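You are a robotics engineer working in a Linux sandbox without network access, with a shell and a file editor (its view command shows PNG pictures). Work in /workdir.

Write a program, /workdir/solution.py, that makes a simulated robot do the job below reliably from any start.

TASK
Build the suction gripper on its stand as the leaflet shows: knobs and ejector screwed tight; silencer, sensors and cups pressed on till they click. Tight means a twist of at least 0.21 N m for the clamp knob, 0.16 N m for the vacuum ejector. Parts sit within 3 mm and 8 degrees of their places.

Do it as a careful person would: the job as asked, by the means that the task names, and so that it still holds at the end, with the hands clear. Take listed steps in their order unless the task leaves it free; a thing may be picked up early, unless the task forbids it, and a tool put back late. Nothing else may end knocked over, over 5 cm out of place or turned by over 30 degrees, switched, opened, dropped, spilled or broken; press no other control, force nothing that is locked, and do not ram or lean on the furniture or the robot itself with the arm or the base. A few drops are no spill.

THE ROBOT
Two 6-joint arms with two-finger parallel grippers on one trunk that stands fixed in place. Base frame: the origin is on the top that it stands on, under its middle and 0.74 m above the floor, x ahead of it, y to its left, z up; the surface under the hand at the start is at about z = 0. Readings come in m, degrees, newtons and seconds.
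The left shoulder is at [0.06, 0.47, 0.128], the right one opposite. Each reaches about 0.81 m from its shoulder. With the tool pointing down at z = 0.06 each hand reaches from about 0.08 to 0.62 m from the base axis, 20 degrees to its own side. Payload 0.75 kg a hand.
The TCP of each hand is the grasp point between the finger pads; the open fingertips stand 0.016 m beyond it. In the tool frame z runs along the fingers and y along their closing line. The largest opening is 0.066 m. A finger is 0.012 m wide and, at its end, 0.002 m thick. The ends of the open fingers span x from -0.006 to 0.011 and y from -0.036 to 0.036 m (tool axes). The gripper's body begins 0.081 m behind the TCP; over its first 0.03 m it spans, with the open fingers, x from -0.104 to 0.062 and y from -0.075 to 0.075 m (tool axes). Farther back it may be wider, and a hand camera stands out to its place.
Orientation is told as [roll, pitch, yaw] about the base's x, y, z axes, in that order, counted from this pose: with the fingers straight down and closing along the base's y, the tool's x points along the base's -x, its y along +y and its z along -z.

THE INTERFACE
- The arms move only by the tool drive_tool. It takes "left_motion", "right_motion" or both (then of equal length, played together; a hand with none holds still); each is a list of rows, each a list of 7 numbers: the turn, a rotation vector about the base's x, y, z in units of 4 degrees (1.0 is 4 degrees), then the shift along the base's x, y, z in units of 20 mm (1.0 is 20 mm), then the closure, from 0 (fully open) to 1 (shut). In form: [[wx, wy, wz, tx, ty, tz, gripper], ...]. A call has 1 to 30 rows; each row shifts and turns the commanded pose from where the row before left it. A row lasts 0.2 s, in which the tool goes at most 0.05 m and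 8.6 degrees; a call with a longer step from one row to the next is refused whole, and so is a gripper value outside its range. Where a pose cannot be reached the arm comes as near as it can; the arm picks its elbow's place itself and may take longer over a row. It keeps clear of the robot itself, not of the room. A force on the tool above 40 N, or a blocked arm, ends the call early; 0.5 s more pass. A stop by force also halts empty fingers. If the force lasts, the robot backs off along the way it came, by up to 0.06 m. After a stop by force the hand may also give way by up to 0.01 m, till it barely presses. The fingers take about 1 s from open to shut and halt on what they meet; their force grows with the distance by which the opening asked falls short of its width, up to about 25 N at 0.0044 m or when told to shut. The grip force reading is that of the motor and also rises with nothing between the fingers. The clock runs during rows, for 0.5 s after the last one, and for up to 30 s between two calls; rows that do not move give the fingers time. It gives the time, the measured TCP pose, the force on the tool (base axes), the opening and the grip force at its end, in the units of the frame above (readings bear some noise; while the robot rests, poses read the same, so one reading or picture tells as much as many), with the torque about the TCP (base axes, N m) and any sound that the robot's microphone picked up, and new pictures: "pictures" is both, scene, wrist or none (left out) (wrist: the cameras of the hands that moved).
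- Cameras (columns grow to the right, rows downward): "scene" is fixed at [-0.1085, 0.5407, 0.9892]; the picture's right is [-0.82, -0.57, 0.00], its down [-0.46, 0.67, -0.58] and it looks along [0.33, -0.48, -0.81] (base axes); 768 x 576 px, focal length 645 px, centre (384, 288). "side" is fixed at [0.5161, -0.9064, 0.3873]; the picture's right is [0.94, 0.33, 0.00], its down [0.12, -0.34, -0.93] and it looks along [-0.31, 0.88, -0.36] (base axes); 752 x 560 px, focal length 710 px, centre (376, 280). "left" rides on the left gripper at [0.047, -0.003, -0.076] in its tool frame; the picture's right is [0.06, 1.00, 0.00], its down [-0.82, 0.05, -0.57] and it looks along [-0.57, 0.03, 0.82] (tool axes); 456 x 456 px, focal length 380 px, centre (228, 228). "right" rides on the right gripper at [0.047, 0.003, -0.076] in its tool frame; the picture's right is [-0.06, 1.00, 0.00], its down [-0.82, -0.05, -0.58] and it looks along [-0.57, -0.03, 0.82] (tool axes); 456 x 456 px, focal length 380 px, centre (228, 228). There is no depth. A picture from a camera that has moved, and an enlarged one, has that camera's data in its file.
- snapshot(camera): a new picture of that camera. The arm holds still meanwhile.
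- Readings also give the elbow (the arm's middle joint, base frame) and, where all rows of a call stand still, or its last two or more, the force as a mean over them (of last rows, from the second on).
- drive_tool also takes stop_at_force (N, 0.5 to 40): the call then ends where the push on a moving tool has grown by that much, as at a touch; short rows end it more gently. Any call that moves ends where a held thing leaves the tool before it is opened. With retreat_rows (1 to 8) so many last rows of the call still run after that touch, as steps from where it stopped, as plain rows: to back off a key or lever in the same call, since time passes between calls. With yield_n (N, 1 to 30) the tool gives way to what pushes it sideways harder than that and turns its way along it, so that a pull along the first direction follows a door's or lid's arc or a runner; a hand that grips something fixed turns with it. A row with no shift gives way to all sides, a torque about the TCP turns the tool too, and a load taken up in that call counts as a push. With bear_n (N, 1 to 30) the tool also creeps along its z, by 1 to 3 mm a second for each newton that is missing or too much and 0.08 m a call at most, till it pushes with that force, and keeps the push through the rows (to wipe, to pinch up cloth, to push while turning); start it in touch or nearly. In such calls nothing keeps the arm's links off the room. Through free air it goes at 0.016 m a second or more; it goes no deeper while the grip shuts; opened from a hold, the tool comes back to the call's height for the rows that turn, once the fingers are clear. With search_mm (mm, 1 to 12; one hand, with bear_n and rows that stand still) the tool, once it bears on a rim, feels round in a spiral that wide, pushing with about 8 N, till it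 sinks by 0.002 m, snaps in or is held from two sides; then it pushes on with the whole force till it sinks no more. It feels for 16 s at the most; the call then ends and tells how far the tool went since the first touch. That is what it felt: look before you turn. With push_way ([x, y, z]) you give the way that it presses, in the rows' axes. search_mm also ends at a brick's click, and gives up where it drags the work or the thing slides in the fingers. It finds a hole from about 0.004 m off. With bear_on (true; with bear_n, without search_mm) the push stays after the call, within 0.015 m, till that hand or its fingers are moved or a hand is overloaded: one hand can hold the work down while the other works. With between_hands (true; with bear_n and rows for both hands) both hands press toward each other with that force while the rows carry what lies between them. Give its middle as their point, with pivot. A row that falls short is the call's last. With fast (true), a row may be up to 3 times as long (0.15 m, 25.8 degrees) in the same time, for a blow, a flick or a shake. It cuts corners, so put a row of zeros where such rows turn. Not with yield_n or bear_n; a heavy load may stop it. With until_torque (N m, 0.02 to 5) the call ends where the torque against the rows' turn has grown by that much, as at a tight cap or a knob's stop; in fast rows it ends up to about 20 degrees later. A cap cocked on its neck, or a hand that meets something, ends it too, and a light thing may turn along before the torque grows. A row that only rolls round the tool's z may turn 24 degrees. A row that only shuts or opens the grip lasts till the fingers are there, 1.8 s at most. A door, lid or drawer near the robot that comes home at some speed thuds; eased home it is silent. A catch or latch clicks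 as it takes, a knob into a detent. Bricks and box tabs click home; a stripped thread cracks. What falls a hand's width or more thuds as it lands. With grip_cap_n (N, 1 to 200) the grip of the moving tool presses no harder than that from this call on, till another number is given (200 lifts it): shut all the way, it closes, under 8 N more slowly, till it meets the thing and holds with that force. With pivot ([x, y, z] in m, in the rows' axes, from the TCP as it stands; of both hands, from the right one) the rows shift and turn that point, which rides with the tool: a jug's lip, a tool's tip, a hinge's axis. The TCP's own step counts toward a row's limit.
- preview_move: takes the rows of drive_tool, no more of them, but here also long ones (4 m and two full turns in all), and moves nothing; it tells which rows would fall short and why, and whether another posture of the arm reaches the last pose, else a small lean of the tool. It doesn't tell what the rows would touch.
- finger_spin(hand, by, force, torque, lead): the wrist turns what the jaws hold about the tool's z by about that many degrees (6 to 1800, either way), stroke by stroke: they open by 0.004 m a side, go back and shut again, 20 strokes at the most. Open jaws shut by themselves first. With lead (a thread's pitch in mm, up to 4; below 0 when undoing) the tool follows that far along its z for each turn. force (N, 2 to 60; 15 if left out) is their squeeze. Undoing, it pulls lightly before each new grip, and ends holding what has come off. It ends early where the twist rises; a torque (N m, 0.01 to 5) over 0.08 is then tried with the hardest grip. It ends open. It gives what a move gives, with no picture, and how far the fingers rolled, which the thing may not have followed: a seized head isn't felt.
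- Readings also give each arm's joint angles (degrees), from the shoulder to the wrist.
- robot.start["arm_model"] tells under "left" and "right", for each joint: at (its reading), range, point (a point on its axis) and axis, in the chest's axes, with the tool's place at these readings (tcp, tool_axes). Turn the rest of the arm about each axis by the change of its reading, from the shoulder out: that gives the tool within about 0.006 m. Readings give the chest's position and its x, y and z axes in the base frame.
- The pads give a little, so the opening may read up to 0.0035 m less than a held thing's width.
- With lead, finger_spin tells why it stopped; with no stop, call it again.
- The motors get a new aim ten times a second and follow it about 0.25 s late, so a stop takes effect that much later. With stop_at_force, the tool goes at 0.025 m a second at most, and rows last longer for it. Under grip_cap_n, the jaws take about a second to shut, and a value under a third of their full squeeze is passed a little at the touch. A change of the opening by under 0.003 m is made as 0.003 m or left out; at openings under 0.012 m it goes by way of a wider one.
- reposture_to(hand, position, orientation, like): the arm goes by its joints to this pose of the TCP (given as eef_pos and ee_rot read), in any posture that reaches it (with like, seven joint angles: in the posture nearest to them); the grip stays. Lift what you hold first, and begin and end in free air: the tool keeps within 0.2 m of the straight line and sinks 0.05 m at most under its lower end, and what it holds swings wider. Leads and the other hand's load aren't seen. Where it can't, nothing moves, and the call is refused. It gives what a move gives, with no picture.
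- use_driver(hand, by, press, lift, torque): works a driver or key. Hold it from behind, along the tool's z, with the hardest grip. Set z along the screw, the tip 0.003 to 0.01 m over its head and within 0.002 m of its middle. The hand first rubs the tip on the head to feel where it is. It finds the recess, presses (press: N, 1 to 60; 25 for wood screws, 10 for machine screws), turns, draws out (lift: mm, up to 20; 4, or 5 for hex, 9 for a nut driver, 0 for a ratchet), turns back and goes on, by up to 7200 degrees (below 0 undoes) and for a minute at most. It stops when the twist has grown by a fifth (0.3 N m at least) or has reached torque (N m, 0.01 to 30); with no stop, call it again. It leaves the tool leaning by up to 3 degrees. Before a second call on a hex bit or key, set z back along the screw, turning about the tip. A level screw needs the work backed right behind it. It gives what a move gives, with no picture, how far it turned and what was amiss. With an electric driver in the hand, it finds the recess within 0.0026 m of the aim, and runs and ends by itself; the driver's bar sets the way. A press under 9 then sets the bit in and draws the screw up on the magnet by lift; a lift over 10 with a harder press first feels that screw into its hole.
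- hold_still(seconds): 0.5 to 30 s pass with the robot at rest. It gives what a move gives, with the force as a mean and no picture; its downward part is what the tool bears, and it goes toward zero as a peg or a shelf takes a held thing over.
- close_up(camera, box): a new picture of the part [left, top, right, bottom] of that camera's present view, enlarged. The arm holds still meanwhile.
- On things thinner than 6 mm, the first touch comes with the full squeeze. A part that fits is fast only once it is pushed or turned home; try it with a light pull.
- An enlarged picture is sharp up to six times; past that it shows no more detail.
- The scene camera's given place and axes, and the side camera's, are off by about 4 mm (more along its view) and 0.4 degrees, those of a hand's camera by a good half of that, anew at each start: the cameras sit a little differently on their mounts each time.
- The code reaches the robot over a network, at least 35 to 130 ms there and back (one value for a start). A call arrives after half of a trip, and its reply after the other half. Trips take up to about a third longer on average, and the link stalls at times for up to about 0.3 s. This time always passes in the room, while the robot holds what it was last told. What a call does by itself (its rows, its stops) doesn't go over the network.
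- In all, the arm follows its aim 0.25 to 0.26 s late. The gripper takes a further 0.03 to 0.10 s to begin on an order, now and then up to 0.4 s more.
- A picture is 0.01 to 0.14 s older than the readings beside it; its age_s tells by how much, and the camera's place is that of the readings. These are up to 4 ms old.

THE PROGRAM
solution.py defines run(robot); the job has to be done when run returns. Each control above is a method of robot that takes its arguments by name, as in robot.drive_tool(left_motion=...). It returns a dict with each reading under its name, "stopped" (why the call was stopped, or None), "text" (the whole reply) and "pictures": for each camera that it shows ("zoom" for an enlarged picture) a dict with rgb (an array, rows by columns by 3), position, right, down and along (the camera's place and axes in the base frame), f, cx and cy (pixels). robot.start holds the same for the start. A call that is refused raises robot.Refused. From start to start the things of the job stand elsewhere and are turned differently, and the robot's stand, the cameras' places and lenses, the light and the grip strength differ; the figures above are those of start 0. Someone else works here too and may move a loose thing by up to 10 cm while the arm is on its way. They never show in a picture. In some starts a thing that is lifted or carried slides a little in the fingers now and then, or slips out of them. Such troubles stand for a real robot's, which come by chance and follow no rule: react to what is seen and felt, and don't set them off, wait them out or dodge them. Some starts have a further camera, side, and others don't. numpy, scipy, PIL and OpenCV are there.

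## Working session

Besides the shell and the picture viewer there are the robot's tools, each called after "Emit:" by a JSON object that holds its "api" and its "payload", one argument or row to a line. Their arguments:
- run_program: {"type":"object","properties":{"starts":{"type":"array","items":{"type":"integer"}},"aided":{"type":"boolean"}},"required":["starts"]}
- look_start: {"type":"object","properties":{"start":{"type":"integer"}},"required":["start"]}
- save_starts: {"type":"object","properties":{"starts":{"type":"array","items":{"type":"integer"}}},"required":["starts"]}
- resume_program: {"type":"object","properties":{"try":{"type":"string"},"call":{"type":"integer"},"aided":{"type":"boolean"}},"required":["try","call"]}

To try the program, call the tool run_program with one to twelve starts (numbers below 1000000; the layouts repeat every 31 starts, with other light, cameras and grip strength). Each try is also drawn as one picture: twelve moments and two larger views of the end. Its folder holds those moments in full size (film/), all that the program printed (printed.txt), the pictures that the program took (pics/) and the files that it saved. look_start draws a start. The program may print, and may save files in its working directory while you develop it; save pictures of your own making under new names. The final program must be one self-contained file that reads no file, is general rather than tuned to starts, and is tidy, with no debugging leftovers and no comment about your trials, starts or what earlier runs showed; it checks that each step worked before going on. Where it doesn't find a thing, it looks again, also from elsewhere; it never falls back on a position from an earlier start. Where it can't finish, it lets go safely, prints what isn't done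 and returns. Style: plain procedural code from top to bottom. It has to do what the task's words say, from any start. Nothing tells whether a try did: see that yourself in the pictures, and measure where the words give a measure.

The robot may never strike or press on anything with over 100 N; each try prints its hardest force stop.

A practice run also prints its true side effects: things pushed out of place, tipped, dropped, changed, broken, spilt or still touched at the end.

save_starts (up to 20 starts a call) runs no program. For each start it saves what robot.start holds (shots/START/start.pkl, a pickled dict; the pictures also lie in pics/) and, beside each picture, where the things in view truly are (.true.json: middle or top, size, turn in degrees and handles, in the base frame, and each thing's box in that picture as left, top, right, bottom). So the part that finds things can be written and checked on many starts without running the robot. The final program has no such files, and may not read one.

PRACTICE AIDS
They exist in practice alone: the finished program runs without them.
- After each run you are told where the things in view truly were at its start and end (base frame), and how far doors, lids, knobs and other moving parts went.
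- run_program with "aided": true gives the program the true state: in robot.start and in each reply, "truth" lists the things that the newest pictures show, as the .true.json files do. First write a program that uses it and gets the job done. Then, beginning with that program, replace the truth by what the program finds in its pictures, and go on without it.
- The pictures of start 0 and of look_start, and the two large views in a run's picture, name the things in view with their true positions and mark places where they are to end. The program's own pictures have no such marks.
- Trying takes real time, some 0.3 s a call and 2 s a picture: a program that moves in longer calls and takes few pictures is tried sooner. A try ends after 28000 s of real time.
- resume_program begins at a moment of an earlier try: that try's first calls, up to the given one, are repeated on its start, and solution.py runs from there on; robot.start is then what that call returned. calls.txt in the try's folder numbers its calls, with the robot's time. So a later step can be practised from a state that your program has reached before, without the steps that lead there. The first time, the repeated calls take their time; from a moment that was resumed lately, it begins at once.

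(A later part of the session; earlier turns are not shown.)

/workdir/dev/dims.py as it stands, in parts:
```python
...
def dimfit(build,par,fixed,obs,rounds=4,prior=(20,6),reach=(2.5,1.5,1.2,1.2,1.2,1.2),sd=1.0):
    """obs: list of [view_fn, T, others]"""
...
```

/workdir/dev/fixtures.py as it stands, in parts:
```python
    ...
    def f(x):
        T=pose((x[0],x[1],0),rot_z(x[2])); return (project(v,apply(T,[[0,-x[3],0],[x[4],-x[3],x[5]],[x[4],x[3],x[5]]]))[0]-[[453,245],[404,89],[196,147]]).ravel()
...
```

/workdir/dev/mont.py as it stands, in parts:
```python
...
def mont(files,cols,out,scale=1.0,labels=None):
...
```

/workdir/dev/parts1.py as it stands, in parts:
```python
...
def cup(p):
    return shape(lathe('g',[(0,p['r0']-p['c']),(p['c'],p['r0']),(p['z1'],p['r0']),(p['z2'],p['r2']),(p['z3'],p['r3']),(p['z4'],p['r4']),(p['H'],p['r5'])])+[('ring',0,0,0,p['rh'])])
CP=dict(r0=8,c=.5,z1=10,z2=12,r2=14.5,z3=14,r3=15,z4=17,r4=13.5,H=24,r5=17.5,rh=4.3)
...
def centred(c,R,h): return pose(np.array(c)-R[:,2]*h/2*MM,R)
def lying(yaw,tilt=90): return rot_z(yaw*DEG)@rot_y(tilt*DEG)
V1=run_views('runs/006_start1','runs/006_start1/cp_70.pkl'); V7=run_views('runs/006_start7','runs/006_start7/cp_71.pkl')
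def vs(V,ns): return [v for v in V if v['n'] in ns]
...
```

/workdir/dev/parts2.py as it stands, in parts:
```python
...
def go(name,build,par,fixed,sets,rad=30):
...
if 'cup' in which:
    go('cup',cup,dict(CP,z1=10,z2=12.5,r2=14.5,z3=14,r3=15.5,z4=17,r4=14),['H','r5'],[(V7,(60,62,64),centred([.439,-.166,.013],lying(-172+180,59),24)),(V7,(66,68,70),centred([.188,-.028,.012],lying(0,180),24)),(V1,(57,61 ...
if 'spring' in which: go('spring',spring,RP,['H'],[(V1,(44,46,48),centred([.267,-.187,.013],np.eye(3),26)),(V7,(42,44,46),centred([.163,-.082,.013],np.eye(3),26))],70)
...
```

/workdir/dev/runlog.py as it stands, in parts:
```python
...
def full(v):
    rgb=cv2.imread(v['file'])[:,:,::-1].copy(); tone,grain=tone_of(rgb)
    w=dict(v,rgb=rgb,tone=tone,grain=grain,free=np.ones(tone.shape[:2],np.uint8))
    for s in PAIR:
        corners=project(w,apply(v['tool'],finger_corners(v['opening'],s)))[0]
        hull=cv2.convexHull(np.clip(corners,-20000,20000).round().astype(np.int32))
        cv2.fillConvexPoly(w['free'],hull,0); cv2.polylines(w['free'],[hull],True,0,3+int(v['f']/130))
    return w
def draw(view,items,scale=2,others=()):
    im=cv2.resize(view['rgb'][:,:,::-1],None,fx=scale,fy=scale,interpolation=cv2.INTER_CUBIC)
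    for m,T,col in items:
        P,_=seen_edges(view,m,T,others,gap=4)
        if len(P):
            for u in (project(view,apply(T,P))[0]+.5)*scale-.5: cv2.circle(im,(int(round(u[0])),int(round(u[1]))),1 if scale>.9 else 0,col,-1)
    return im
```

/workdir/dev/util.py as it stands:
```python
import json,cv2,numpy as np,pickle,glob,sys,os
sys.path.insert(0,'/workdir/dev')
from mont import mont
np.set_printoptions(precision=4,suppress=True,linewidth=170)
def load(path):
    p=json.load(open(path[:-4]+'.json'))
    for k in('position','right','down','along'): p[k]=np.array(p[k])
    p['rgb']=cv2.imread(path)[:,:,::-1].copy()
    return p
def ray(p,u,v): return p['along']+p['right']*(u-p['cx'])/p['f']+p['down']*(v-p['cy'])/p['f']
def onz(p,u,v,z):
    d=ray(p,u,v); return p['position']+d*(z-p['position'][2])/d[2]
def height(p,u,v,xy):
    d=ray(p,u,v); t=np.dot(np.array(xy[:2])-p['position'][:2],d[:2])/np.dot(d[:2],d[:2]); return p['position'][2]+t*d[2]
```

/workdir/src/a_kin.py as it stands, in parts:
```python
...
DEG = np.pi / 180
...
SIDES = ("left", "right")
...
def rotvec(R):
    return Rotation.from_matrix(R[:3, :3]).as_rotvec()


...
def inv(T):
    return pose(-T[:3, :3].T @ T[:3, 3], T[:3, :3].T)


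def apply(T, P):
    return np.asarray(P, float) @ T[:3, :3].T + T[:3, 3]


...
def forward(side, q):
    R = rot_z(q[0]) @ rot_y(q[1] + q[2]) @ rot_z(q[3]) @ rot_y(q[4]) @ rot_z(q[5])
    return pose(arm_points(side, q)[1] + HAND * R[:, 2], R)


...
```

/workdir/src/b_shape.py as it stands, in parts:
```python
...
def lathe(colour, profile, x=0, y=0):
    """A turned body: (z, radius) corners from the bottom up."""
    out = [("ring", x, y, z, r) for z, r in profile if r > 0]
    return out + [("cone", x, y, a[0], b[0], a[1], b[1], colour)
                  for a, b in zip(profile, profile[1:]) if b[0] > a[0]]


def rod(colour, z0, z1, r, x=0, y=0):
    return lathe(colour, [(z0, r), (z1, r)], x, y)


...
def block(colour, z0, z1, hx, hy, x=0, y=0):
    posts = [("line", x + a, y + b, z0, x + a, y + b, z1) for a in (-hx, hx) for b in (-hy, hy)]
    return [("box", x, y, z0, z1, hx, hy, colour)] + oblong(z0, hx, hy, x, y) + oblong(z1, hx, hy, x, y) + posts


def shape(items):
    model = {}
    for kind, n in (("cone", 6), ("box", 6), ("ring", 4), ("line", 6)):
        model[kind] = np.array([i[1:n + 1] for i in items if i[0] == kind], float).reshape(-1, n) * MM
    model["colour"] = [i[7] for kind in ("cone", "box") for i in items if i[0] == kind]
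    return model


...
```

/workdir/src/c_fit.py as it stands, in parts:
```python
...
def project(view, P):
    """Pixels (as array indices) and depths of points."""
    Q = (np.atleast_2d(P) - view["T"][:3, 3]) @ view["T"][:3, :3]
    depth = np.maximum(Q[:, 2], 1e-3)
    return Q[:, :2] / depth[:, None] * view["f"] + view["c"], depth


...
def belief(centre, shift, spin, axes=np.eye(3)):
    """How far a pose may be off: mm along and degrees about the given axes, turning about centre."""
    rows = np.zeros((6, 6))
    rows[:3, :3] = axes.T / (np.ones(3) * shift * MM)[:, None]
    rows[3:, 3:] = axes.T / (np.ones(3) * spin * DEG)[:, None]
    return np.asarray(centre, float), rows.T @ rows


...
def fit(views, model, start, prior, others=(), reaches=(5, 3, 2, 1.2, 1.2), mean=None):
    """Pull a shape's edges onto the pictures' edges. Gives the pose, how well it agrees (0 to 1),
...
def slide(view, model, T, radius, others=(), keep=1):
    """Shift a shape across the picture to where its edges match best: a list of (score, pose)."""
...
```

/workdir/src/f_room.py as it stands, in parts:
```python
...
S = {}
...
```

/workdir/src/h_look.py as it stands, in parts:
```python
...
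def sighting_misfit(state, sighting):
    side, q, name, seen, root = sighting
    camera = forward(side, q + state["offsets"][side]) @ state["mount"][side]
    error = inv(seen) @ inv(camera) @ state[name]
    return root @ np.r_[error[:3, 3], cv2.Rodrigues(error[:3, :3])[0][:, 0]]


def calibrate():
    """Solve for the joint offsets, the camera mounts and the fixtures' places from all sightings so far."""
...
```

View /workdir/tmp/m1.png

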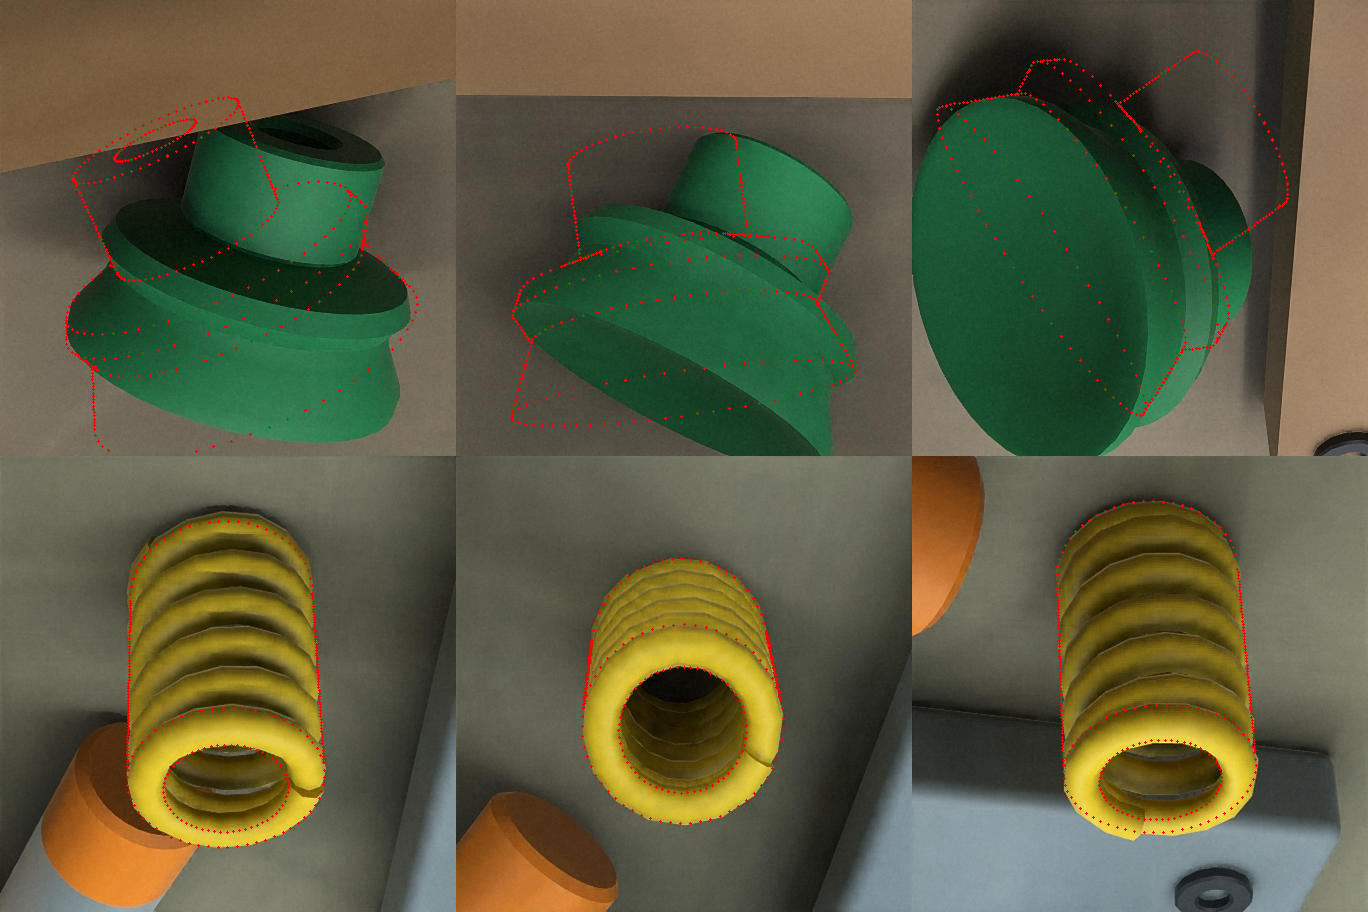

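```bash
cd /workdir && python3 - <<'EOF'
s=open('dev/parts2.py').read()
s=s.replace("go('cup',cup,dict(CP,z1=10,z2=12.5,r2=14.5,z3=14,r3=15.5,z4=17,r4=14)","CP.update(r0=8.5,z1=10,z2=12,r2=15,z3=14,r3=16,z4=16.5,r4=14); best=max((sum(slide(full(v),cup(CP),centred([.439,-.166,.013],lying(y,59),24),70)[0][0] for v in vs(V7,(60,62,64))),y) for y in range(0,360,8)); print(best); go('cup',cup,CP").replace("lying(-172+180,59)","lying(best[1],59)")
open('dev/parts2.py','w').write(s)
EOF
python3 dev/parts2.py cup sil2 150
```

```text
(np.float32(0.5600264), 328)
cup agree 0.64 r0=8.95, c=0.50, z1=9.88, z2=11.98, r2=14.96, z3=14.01, r3=15.96, z4=16.12, r4=14.32, rh=4.62
sil agree 0.87 H=23.85, c=2.01, c2=2.05, rh=4.72, rh2=3.50?, hd=0.80?
```

View /workdir/tmp/m1.png

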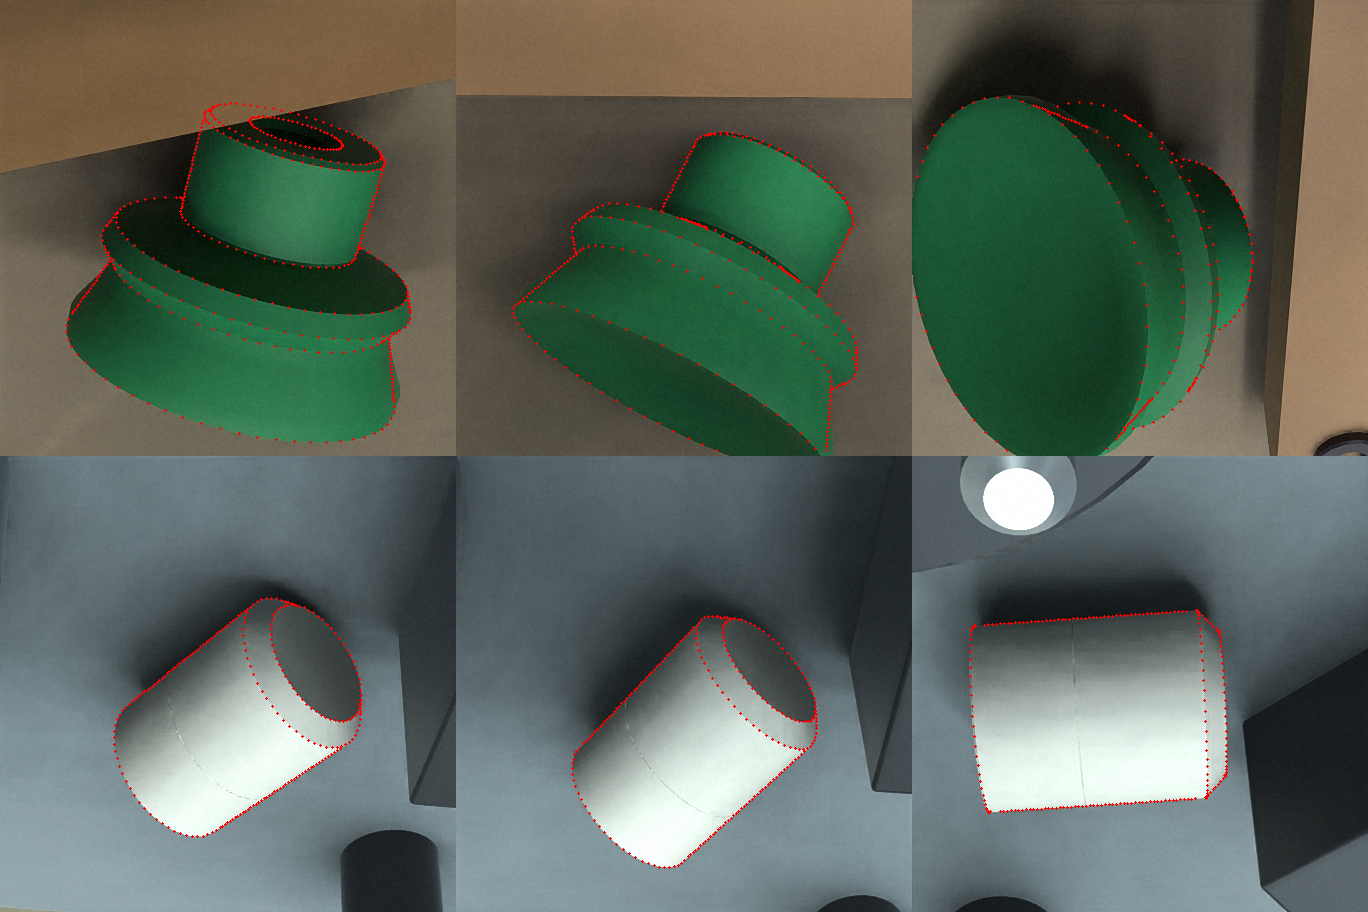

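```bash
cd /workdir && cat > dev/parts3.py <<'EOF'
from parts1 import *
c=np.array([.266,.08,.026]); ims=[]
for v in V7:
    px,d=project(v,c)
    if (px>30).all() and (px<426).all() and d[0]<.3:
        w=full(v); r=int(.03*v['f']/d[0]); u=px[0].astype(int)
        crop=cv2.getRectSubPix(w['rgb'][:,:,::-1].copy(),(2*r,2*r),(float(u[0]),float(u[1])))
        ims.append((v['n'],cv2.resize(crop,(300,300),interpolation=cv2.INTER_CUBIC)))
mont([i[1] for i in ims],5,'tmp/m1.png',1,[i[0] for i in ims])
EOF
python3 dev/parts3.py; ls runs/003_start1/pics | head -40 | tr '\n' ' '
```

```text
000_left.json 000_left.png 000_right.json 000_right.png 000_scene.json 000_scene.png 000_side.json 000_side.png 001_zoom.json 001_zoom.png 002_zoom.json 002_zoom.png 003_zoom.json 003_zoom.png 004_zoom.json 004_zoom.png 005_zoom.json 005_zoom.png 006_zoom.json 006_zoom.png 007_zoom.json 007_zoom.png 008_zoom.json 008_zoom.png 009_zoom.json 009_zoom.png 
```

View /workdir/tmp/m1.png

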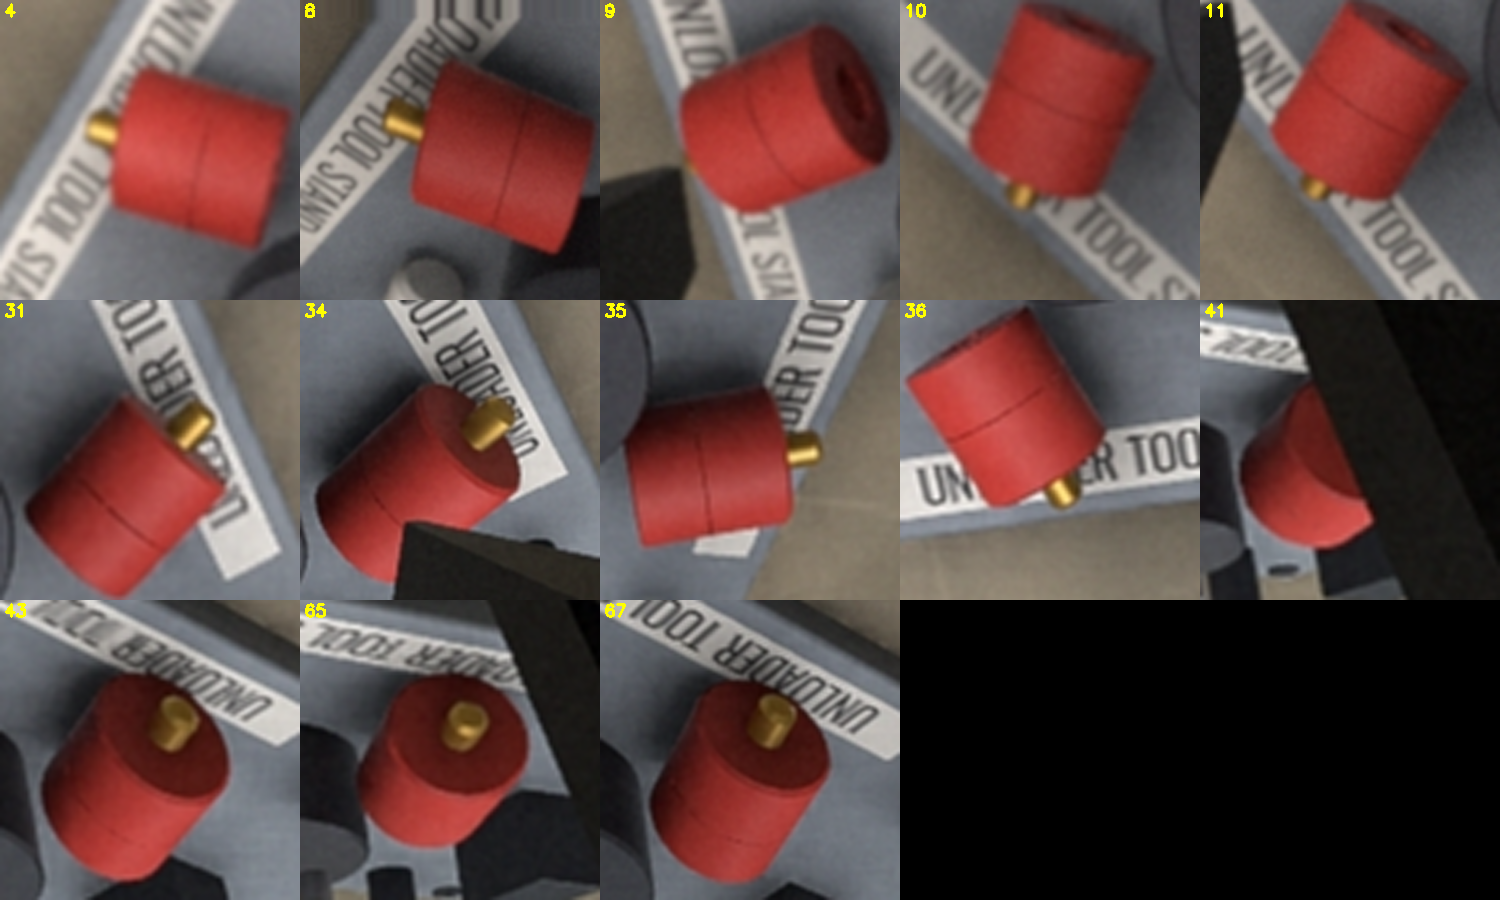

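```bash
cd /workdir && cat dev/fixtures.py && cat > dev/parts3.py <<'EOF'
from parts1 import *
def ejector(p):
    return shape(lathe('r',[(0,p['r']),(p['zg'],p['r']),(p['z1']-p['c'],p['r']),(p['z1'],p['r']-p['c'])])+lathe('b',[(p['z1'],p['rn']),(p['H']-p['c2'],p['rn']),(p['H'],p['rn']-p['c2'])])+[('ring',0,0,0,p['rh'])])
EP=dict(r=14,zg=14,z1=30,c=1,rn=3.5,H=38,c2=1,rh=5.5)
M=ejector(EP); obs=[]; ims=[]
for v in vs(V7,(4,8,9,10,11,31,34,35,36,43,65,67)):
    w=full(v); T=centred([.266,.08,.026],lying(21+180),38)
    c=[fit([w],M,t,belief(t[:3,3],3,3)) for _,t in slide(w,M,T,14,keep=2)]
    obs.append([lambda w=w:w,max(c,key=lambda f:f[1])[0]])
p=dims.dimfit(ejector,EP,['r'],obs,rounds=5,prior=(3,3),reach=(3,2,1.5,1.2,1.2))
for o in obs: print(np.round(apply(o[1],[0,0,.019])*1000,1),np.round(o[1][:3,2],3))
EOF
python3 dev/parts3.py
```

```text
from dims import *
from standfit import locate
from scipy.optimize import least_squares
STAND=block('grey',0,12,79.1,124.1)+rod('black',12,35.1,30.9)+oblong(12.2,6.6,60,-68,0)
for s in(1,-1):
    STAND+=lathe('steel',[(35.1,3.9),(44,3.9),(46.1,2.5)],0,s*21)+block('black',12,35.8,14.8,9.8,0,s*85)
    for t in(1,-1): STAND+=rod('black',12,55.5,6.8,t*58,s*85)+[('ring',t*68,s*113,12.8,4.5)]
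STAND=shape(STAND)
BP=dict(hx=89,hy=120,top=14,sx=80,sy=110,sr=4.5,dx=64.5,hr=6,r1=3,r2=4,r3=4.2,r4=3,z1=20,z2=21,z3=21,z4=20,dy=60)
def board(p):
    it=block('wood',0,p['top'],p['hx'],p['hy'])+[('ring',s*p['sx'],t*p['sy'],p['top']+.8,p['sr']) for s in(1,-1) for t in(1,-1)]
    for k in(-1.5,-.5,.5,1.5):
        it+=rod('steel',p['top'],p['z1'],p['r1'],-p['dx'],k*p['dy'])+rod('steel',p['top'],p['z2'],p['r2'],0,k*p['dy'])
        it+=[('ring',p['dx'],k*p['dy'],p['top'],p['hr'])] if k<0 else rod('steel',p['top'],p['z3' if k>1 else 'z4'],p['r3' if k>1 else 'r4'],p['dx'],k*p['dy'])
    return shape(it)
LP=dict(hw=180,tx=150,tz=220,bz=2)
def leaflet(p): return shape(loop([(0,-p['hw'],p['bz']),(0,p['hw'],p['bz']),(p['tx'],p['hw'],p['tz']),(p['tx'],-p['hw'],p['tz'])]))
def wide(v,M,c,yaws,radius):
    C=[]
    for y in yaws: C+=slide(v,M,pose((*c,0),rot_z(y*DEG)),radius,keep=2)
    C.sort(key=lambda x:-x[0]); R=[]
    for s,T in C[:4]:
        p=on_level(v,project(v,T[:3,3])[0],0)[0]
        R.append(fit([v],M,pose(p,T[:3,:3]),belief(p,(20,20,2),(.3,.3,6)),reaches=(6,5,4,3,2,1.2,1.2)))
    return max(R,key=lambda r:r[1])
if __name__=='__main__':
    p=load('shots/1/pics/000_scene.png'); v=mkview(p)
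    def f(x):
        T=pose((x[0],x[1],0),rot_z(x[2])); return (project(v,apply(T,[[0,-x[3],0],[x[4],-x[3],x[5]],[x[4],x[3],x[5]]]))[0]-[[453,245],[404,89],[196,147]]).ravel()
    x=least_squares(f,[.5,-.04,0,.18,.15,.22]).x; print(x)
    LP.update(hw=x[3]*1000,tx=x[4]*1000,tz=x[5]*1000)
    B=board(BP);Lf=leaflet(LP); obs=[]
    for s in range(31):
        v=mkview(load(f'shots/{s}/pics/000_scene.png'))
        a=wide(v,STAND,(.3,0),range(-12,13,4),60); b=wide(v,B,a[0][:2,3]+[0,-.3],range(-12,13,4),40); c=wide(v,Lf,a[0][:2,3]+[.19,0],range(-12,13,4),40)
        g=lambda r:'%.3f %.3f %5.1f (%.2f)'%(*r[0][:2,3],rotvec(r[0])[2]/DEG,r[1])
        print(s,g(a),'|',g((inv(a[0])@b[0],b[1])),'|',g((inv(a[0])@c[0],c[1])))
        if c[1]>.55: obs.append([lambda s=s:mkview(load(f'shots/{s}/pics/000_scene.png')),c[0]])
    dimfit(leaflet,LP,['bz'],obs,4,prior=((20,20,3),(.3,.3,6)),reach=(4,3,2,1.5),sd=10)
agree 0.76 zg=14.58, z1=30.34, c=0.59, rn=3.52, H=38.28?, c2=0.88?, rh=5.57?
[270.6  81.4  20. ] [-0.938 -0.343  0.052]
[271.9  82.4  23.3] [-0.93  -0.367 -0.022]
[269.1  80.6  20.2] [-0.93  -0.368  0.002]
[270.1  84.   20.1] [-0.931 -0.365  0.011]
[270.5  84.1  21.6] [-0.93  -0.368  0.008]
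[271.   86.1  22.5] [-0.937 -0.349 -0.03 ]
[272.3  87.8  21.9] [-0.934 -0.357 -0.011]
[269.5  87.   22.7] [-0.931 -0.366 -0.005]
[271.2  86.3  20.2] [-0.926 -0.377 -0.002]
[274.3  86.4  22.7] [-0.933 -0.359 -0.02 ]
[272.7  83.3  23.9] [-0.929 -0.371  0.004]
[273.4  86.   22.5] [-0.933 -0.358 -0.012]
```

```bash
cd /workdir && cat > dev/cal1.py <<'EOF'
from runlog import *
for cp in sys.argv[1:]:
    S.clear(); S.update(pickle.load(open(cp,'rb'))[0])
    for i in range(4): calibrate()
    print(np.round(S['x'][:6]*1000,1),*[np.round(S['offsets'][s]/DEG,2) for s in SIDES]); print(*[np.round(np.r_[S['x'][i:i+3]*1000,S['x'][i+3:i+6]/DEG],2) for i in(12,24)])
    for s in S['sightings']:
        side,q,name,seen,root=s
        cam=forward(side,q+S['offsets'][side])@S['mount'][side]; e=inv(S[name])@cam@seen
        print(side,name,np.round(e[:3,3]*1000,2),np.round(rotvec(e)/DEG,2),'%.1f'%np.linalg.norm(sighting_misfit(S,s)),np.round(q/DEG))
    print([np.round((apply(S['mount'][s],m)-[.004,0,.016])*1000,1) for s,m in S['finger_marks']])
EOF
python3 dev/cal1.py runs/006_start7/cp_71.pkl runs/006_start1/cp_70.pkl
```

```text
[ 325.1   63.7   -0.9    9.  -300.5   -2.6] [ 2.38 -0.36  0.25 -4.06  0.62  0.51] [-1.76 -0.66  0.23  5.54 -1.17 -0.01]
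[ 3.03  0.1   1.37 -0.26 -0.24 -0.06] [-1.07  0.15  3.7  -0.26 -0.07  0.03]
left stand [-0.32 -0.49 -0.04] [ 0.05 -0.32  0.04] 1.7 [-55.  12.  79.   0.  90.   3.]
left stand [-0.11 -0.48  0.7 ] [-0.18 -0.17  0.04] 1.7 [-53.  39.  43.  -3. 113. -27.]
left stand [ 0.23 -0.2  -0.31] [0.42 0.03 0.03] 2.0 [ -69.   23.   75.   17.   85. -100.]
left stand [ 0.45 -0.03 -0.73] [ 0.64 -0.12  0.06] 3.4 [-78.  17.  93.  34.  71. -98.]
left stand [-0.03  0.12 -0.66] [ 0.35 -0.53  0.16] 3.3 [-61.  -4. 122.  12.  35. -19.]
left stand [-0.29  0.01  0.04] [ 0.  -0.4  0.1] 2.1 [-49.  11.  93.  -6.  69.  53.]
left tray [1.52 5.17 2.44] [ 0.08 -0.22  0.26] 3.6 [-49.  11.  93.  -6.  69.  53.]
left stand [0.14 0.24 0.25] [0.19 0.08 0.05] 1.1 [-66.  26.  65.  20.  94.  74.]
left stand [0.27 0.42 0.17] [0.19 0.15 0.07] 1.8 [-66.  29.  69.  19.  90.  62.]
right stand [-0.32 -0.07 -0.07] [-0.28 -0.02 -0.  ] 1.4 [ 63.  35.  42.  -0. 104.  -2.]
right stand [ 1.44  1.03 -0.1 ] [-0.18 -0.25  0.22] 5.8 [ 72.  53.  27. -19. 103.  93.]
right stand [ 0.22 -0.68 -0.99] [-0.15 -0.16 -0.12] 2.7 [ 81.  38.  61. -34.  82.  90.]
right stand [ 0.01 -0.35 -0.81] [-0.13  0.07 -0.22] 3.0 [ 66.  14.  98. -10.  43.  14.]
right stand [-0.65 -0.1  -0.23] [-0.19 -0.12 -0.12] 2.6 [ 56.  33.  58.   5.  83. -49.]
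right stand [1.36 0.96 0.16] [-0.17 -0.2   0.21] 4.5 [  71.   49.   25.  -21.  103. -109.]
right tray [ 0.53 -0.23 -0.21] [ 0.16 -1.06  0.13] 2.4 [ 44.   1. 107.  -7.  76.  26.]
right tray [-0.89 -0.83  1.7 ] [-0.53 -0.57 -0.45] 4.0 [ 35. -17. 130.   2.  52. -22.]
right tray [-0.6   0.91  1.94] [ 0.06 -0.4   0.06] 4.3 [ 61.  10. 101. -23.  79. 115.]
right stand [-0.21  0.24  0.03] [ 0.02 -0.11 -0.16] 1.1 [ 39.   3. 104.  -6.  76. -71.]
right tray [-0.03 -0.54  2.35] [-0.68  0.11  0.18] 4.3 [ 39.   3. 104.  -6.  76. -71.]
[array([-0.1,  0.2, -0. ]), array([-0. , -0.1,  0.6]), array([-0.1,  0.2,  0.1]), array([-0.1,  0.2,  0.1]), array([-0.1,  0.1, -0. ]), array([-0.1,  0.1, -0.1]), array([-0. ,  0.1, -0. ]), array([-0.1,  0.1, -0.1]), array([-0.1,  0.1, -0. ]), array([-0.1,  0.1, -0.1]), array([-0. , -0. ,  0.7]), array([ 0. , -0.1,  0.6]), array([-0.1, -0. ,  0.7]), array([-0.1, -0.1,  0.4]), array([-0.1, -0.1,  0.3]), array([-0. , -0.1,  0.4])]
[ 320.6  -41.6   -8.9   10.1 -300.     1.4] [-0.71 -0.13 -0.09  0.27 -1.66  1.43] [-0.83 -0.11  0.36  1.2   0.28 -3.52]
[-0.23 -1.41  2.55  0.12 -0.19  0.01] [-3.    3.05  6.24  0.26 -0.33 -0.05]
left stand [-0.3  -0.01  0.03] [ 0.13 -0.11 -0.  ] 1.0 [-61.  32.  49.   0. 101.   2.]
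left stand [0.04 0.04 0.04] [ 0.1  -0.15 -0.03] 0.7 [-61.  50.  21.  -4. 113. -89.]
left stand [ 0.07  0.08 -0.24] [ 0.1  -0.15 -0.06] 0.8 [-70.  44.  40.  12. 100. -96.]
left stand [ 0.12 -0.14 -0.32] [ 0.04 -0.22 -0.01] 1.3 [-78.  32.  70.  29.  79. -92.]
left stand [ 0.11  0.05 -0.16] [-0.02 -0.02 -0.03] 0.6 [-63.  10. 104.   5.  41. -15.]
left tray [ 1.11 -0.15 -0.43] [-0.01 -0.36  0.13] 1.0 [-63.  10. 104.   5.  41. -15.]
left stand [ 0.01 -0.02  0.25] [ 0.14 -0.1   0.02] 1.0 [-53.  28.  66. -10.  82.  50.]
left tray [0.25 3.64 1.7 ] [ 0.22 -0.   -0.02] 2.1 [-53.  28.  66. -10.  82.  50.]
left stand [ 0.12 -0.11  0.46] [ 0.11 -0.14 -0.01] 1.0 [-68.  47.  27.  16. 107.  94.]
left stand [0.21 0.35 0.09] [ 0.22 -0.17 -0.02] 1.4 [-62.  47.  35.   5. 102.  70.]
right stand [-0.02 -0.34 -0.03] [-0.04  0.21  0.03] 0.9 [56. 16. 72.  0. 93. -2.]
right stand [ 0.16 -0.17  0.03] [0.04 0.01 0.05] 0.7 [ 53.  45.  32.   7. 120.  30.]
right stand [-0.14 -0.1  -0.13] [-0.04  0.23 -0.01] 1.0 [ 69.  25.  70. -13.  88. 104.]
right stand [ 0.37  0.07 -0.21] [ 0.11  0.1  -0.03] 1.5 [ 79.  19.  90. -31.  72. 102.]
right stand [ 0.04  0.19 -0.45] [0.1  0.25 0.01] 1.9 [ 61.  -3. 120.  -8.  36.  20.]
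right stand [-0.26  0.1  -0.08] [0.07 0.13 0.04] 0.9 [ 48.  13.  89.  10.  71. -50.]
right stand [-0.33  0.3   0.13] [ 0.2   0.26 -0.01] 1.5 [ 66.  30.  58. -17.  97. -72.]
right stand [-0.24  0.49  0.24] [0.16 0.23 0.01] 2.0 [ 66.  32.  62. -16.  93. -60.]
right tray [ 0.61  0.01 -0.91] [-0.05 -0.62  0.06] 1.4 [ 27. -13. 120.  -2.  73.  14.]
right tray [-0.72 -0.65  0.07] [-0.43 -0.35 -0.28] 2.5 [  8. -27. 137.  14.  58. -47.]
right tray [-0.43  1.11  1.13] [ 0.37 -0.04  0.06] 2.1 [ 51.  -7. 120. -19.  73. 111.]
right stand [-0.15  0.26 -0.14] [0.34 0.18 0.11] 1.4 [ 22.  -8. 115.  -1.  73. -84.]
right tray [ 0.53 -0.8   1.15] [-0.51  0.46  0.24] 2.8 [ 22.  -8. 115.  -1.  73. -84.]
[array([-0.1, -0. ,  0.1]), array([-0.1, -0. , -0.1]), array([-0.,  0., -0.]), array([-0.1,  0. ,  0. ]), array([-0.,  0., -0.]), array([-0.1,  0. , -0. ]), array([-0.,  0.,  0.]), array([-0.,  0.,  0.]), array([-0. ,  0. ,  0.1]), array([-0.,  0., -0.]), array([-0.1, -0. , -0.1]), array([-0.1,  0. , -0.1]), array([-0.,  0.,  0.]), array([0., 0., 0.]), array([0.1, 0. , 0. ]), array([0. , 0. , 0.1]), array([0. , 0. , 0.1]), array([0., 0., 0.])]
```

```bash
cd /workdir && cat > dev/parts4.py <<'EOF'
from parts1 import *
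BP=dict(hx=89,hy=120,top=14,sx=80,sy=110,sr=4.5,zs=14.8,dx=64.5,hr=6,r1=3,r2=4,r3=4.2,r4=3,z1=20,z2=21,z3=21,z4=20,dy=60,b=0.0)
def board(p):
    it=block('wood',0,p['top'],p['hx'],p['hy'])+[('ring',s*p['sx'],t*p['sy'],p['zs'],p['sr']) for s in(1,-1) for t in(1,-1)]
    for k in(-1.5,-.5,.5,1.5):
        it+=rod('steel',p['top'],p['z1'],p['r1'],-p['dx'],k*p['dy'])+rod('steel',p['top'],p['z2'],p['r2'],0,k*p['dy'])
        it+=[('ring',p['dx'],k*p['dy'],p['top'],p['hr'])] if k<0 else rod('steel',p['top'],p['z3' if k>1 else 'z4'],p['r3' if k>1 else 'r4'],p['dx'],k*p['dy'])
    return shape(it)
obs=[]
for V,ns,cp in((V1,(39,40,41,42),'runs/006_start1/cp_70.pkl'),(V7,(37,38,39,40),'runs/006_start7/cp_71.pkl')):
    st=pickle.load(open(cp,'rb'))[0]
    for v in vs(V,ns):
        w=full(v); obs.append([lambda w=w:w,fit([w],board(BP),st['tray'],belief(st['tray'][:3,3],3,1))[0]])
p=dims.dimfit(board,BP,['dy','b'],obs,rounds=6,prior=(3,1),reach=(4,3,2,1.5,1.2,1.2))
mont([draw(o[0](),[(board(p),o[1],(0,0,255))],1.5) for o in obs[:4]],2,'tmp/m1.png')
print([round(o[1][2,3]*1000,1) for o in obs])
EOF
python3 dev/parts4.py
```

```text
agree 0.87 hx=89.93, hy=119.88, top=14.03?, sx=80.80?, sy=110.85?, sr=4.50, zs=14.99?, dx=64.89, hr=5.74, r1=2.60, r2=4.17, r3=3.95, r4=2.74, z1=20.17?, z2=22.07?, z3=20.36?, z4=19.16?
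[np.float64(-1.1), np.float64(-1.4), np.float64(-0.9), np.float64(-0.7), np.float64(-0.2), np.float64(0.3), np.float64(0.1), np.float64(0.6)]
```

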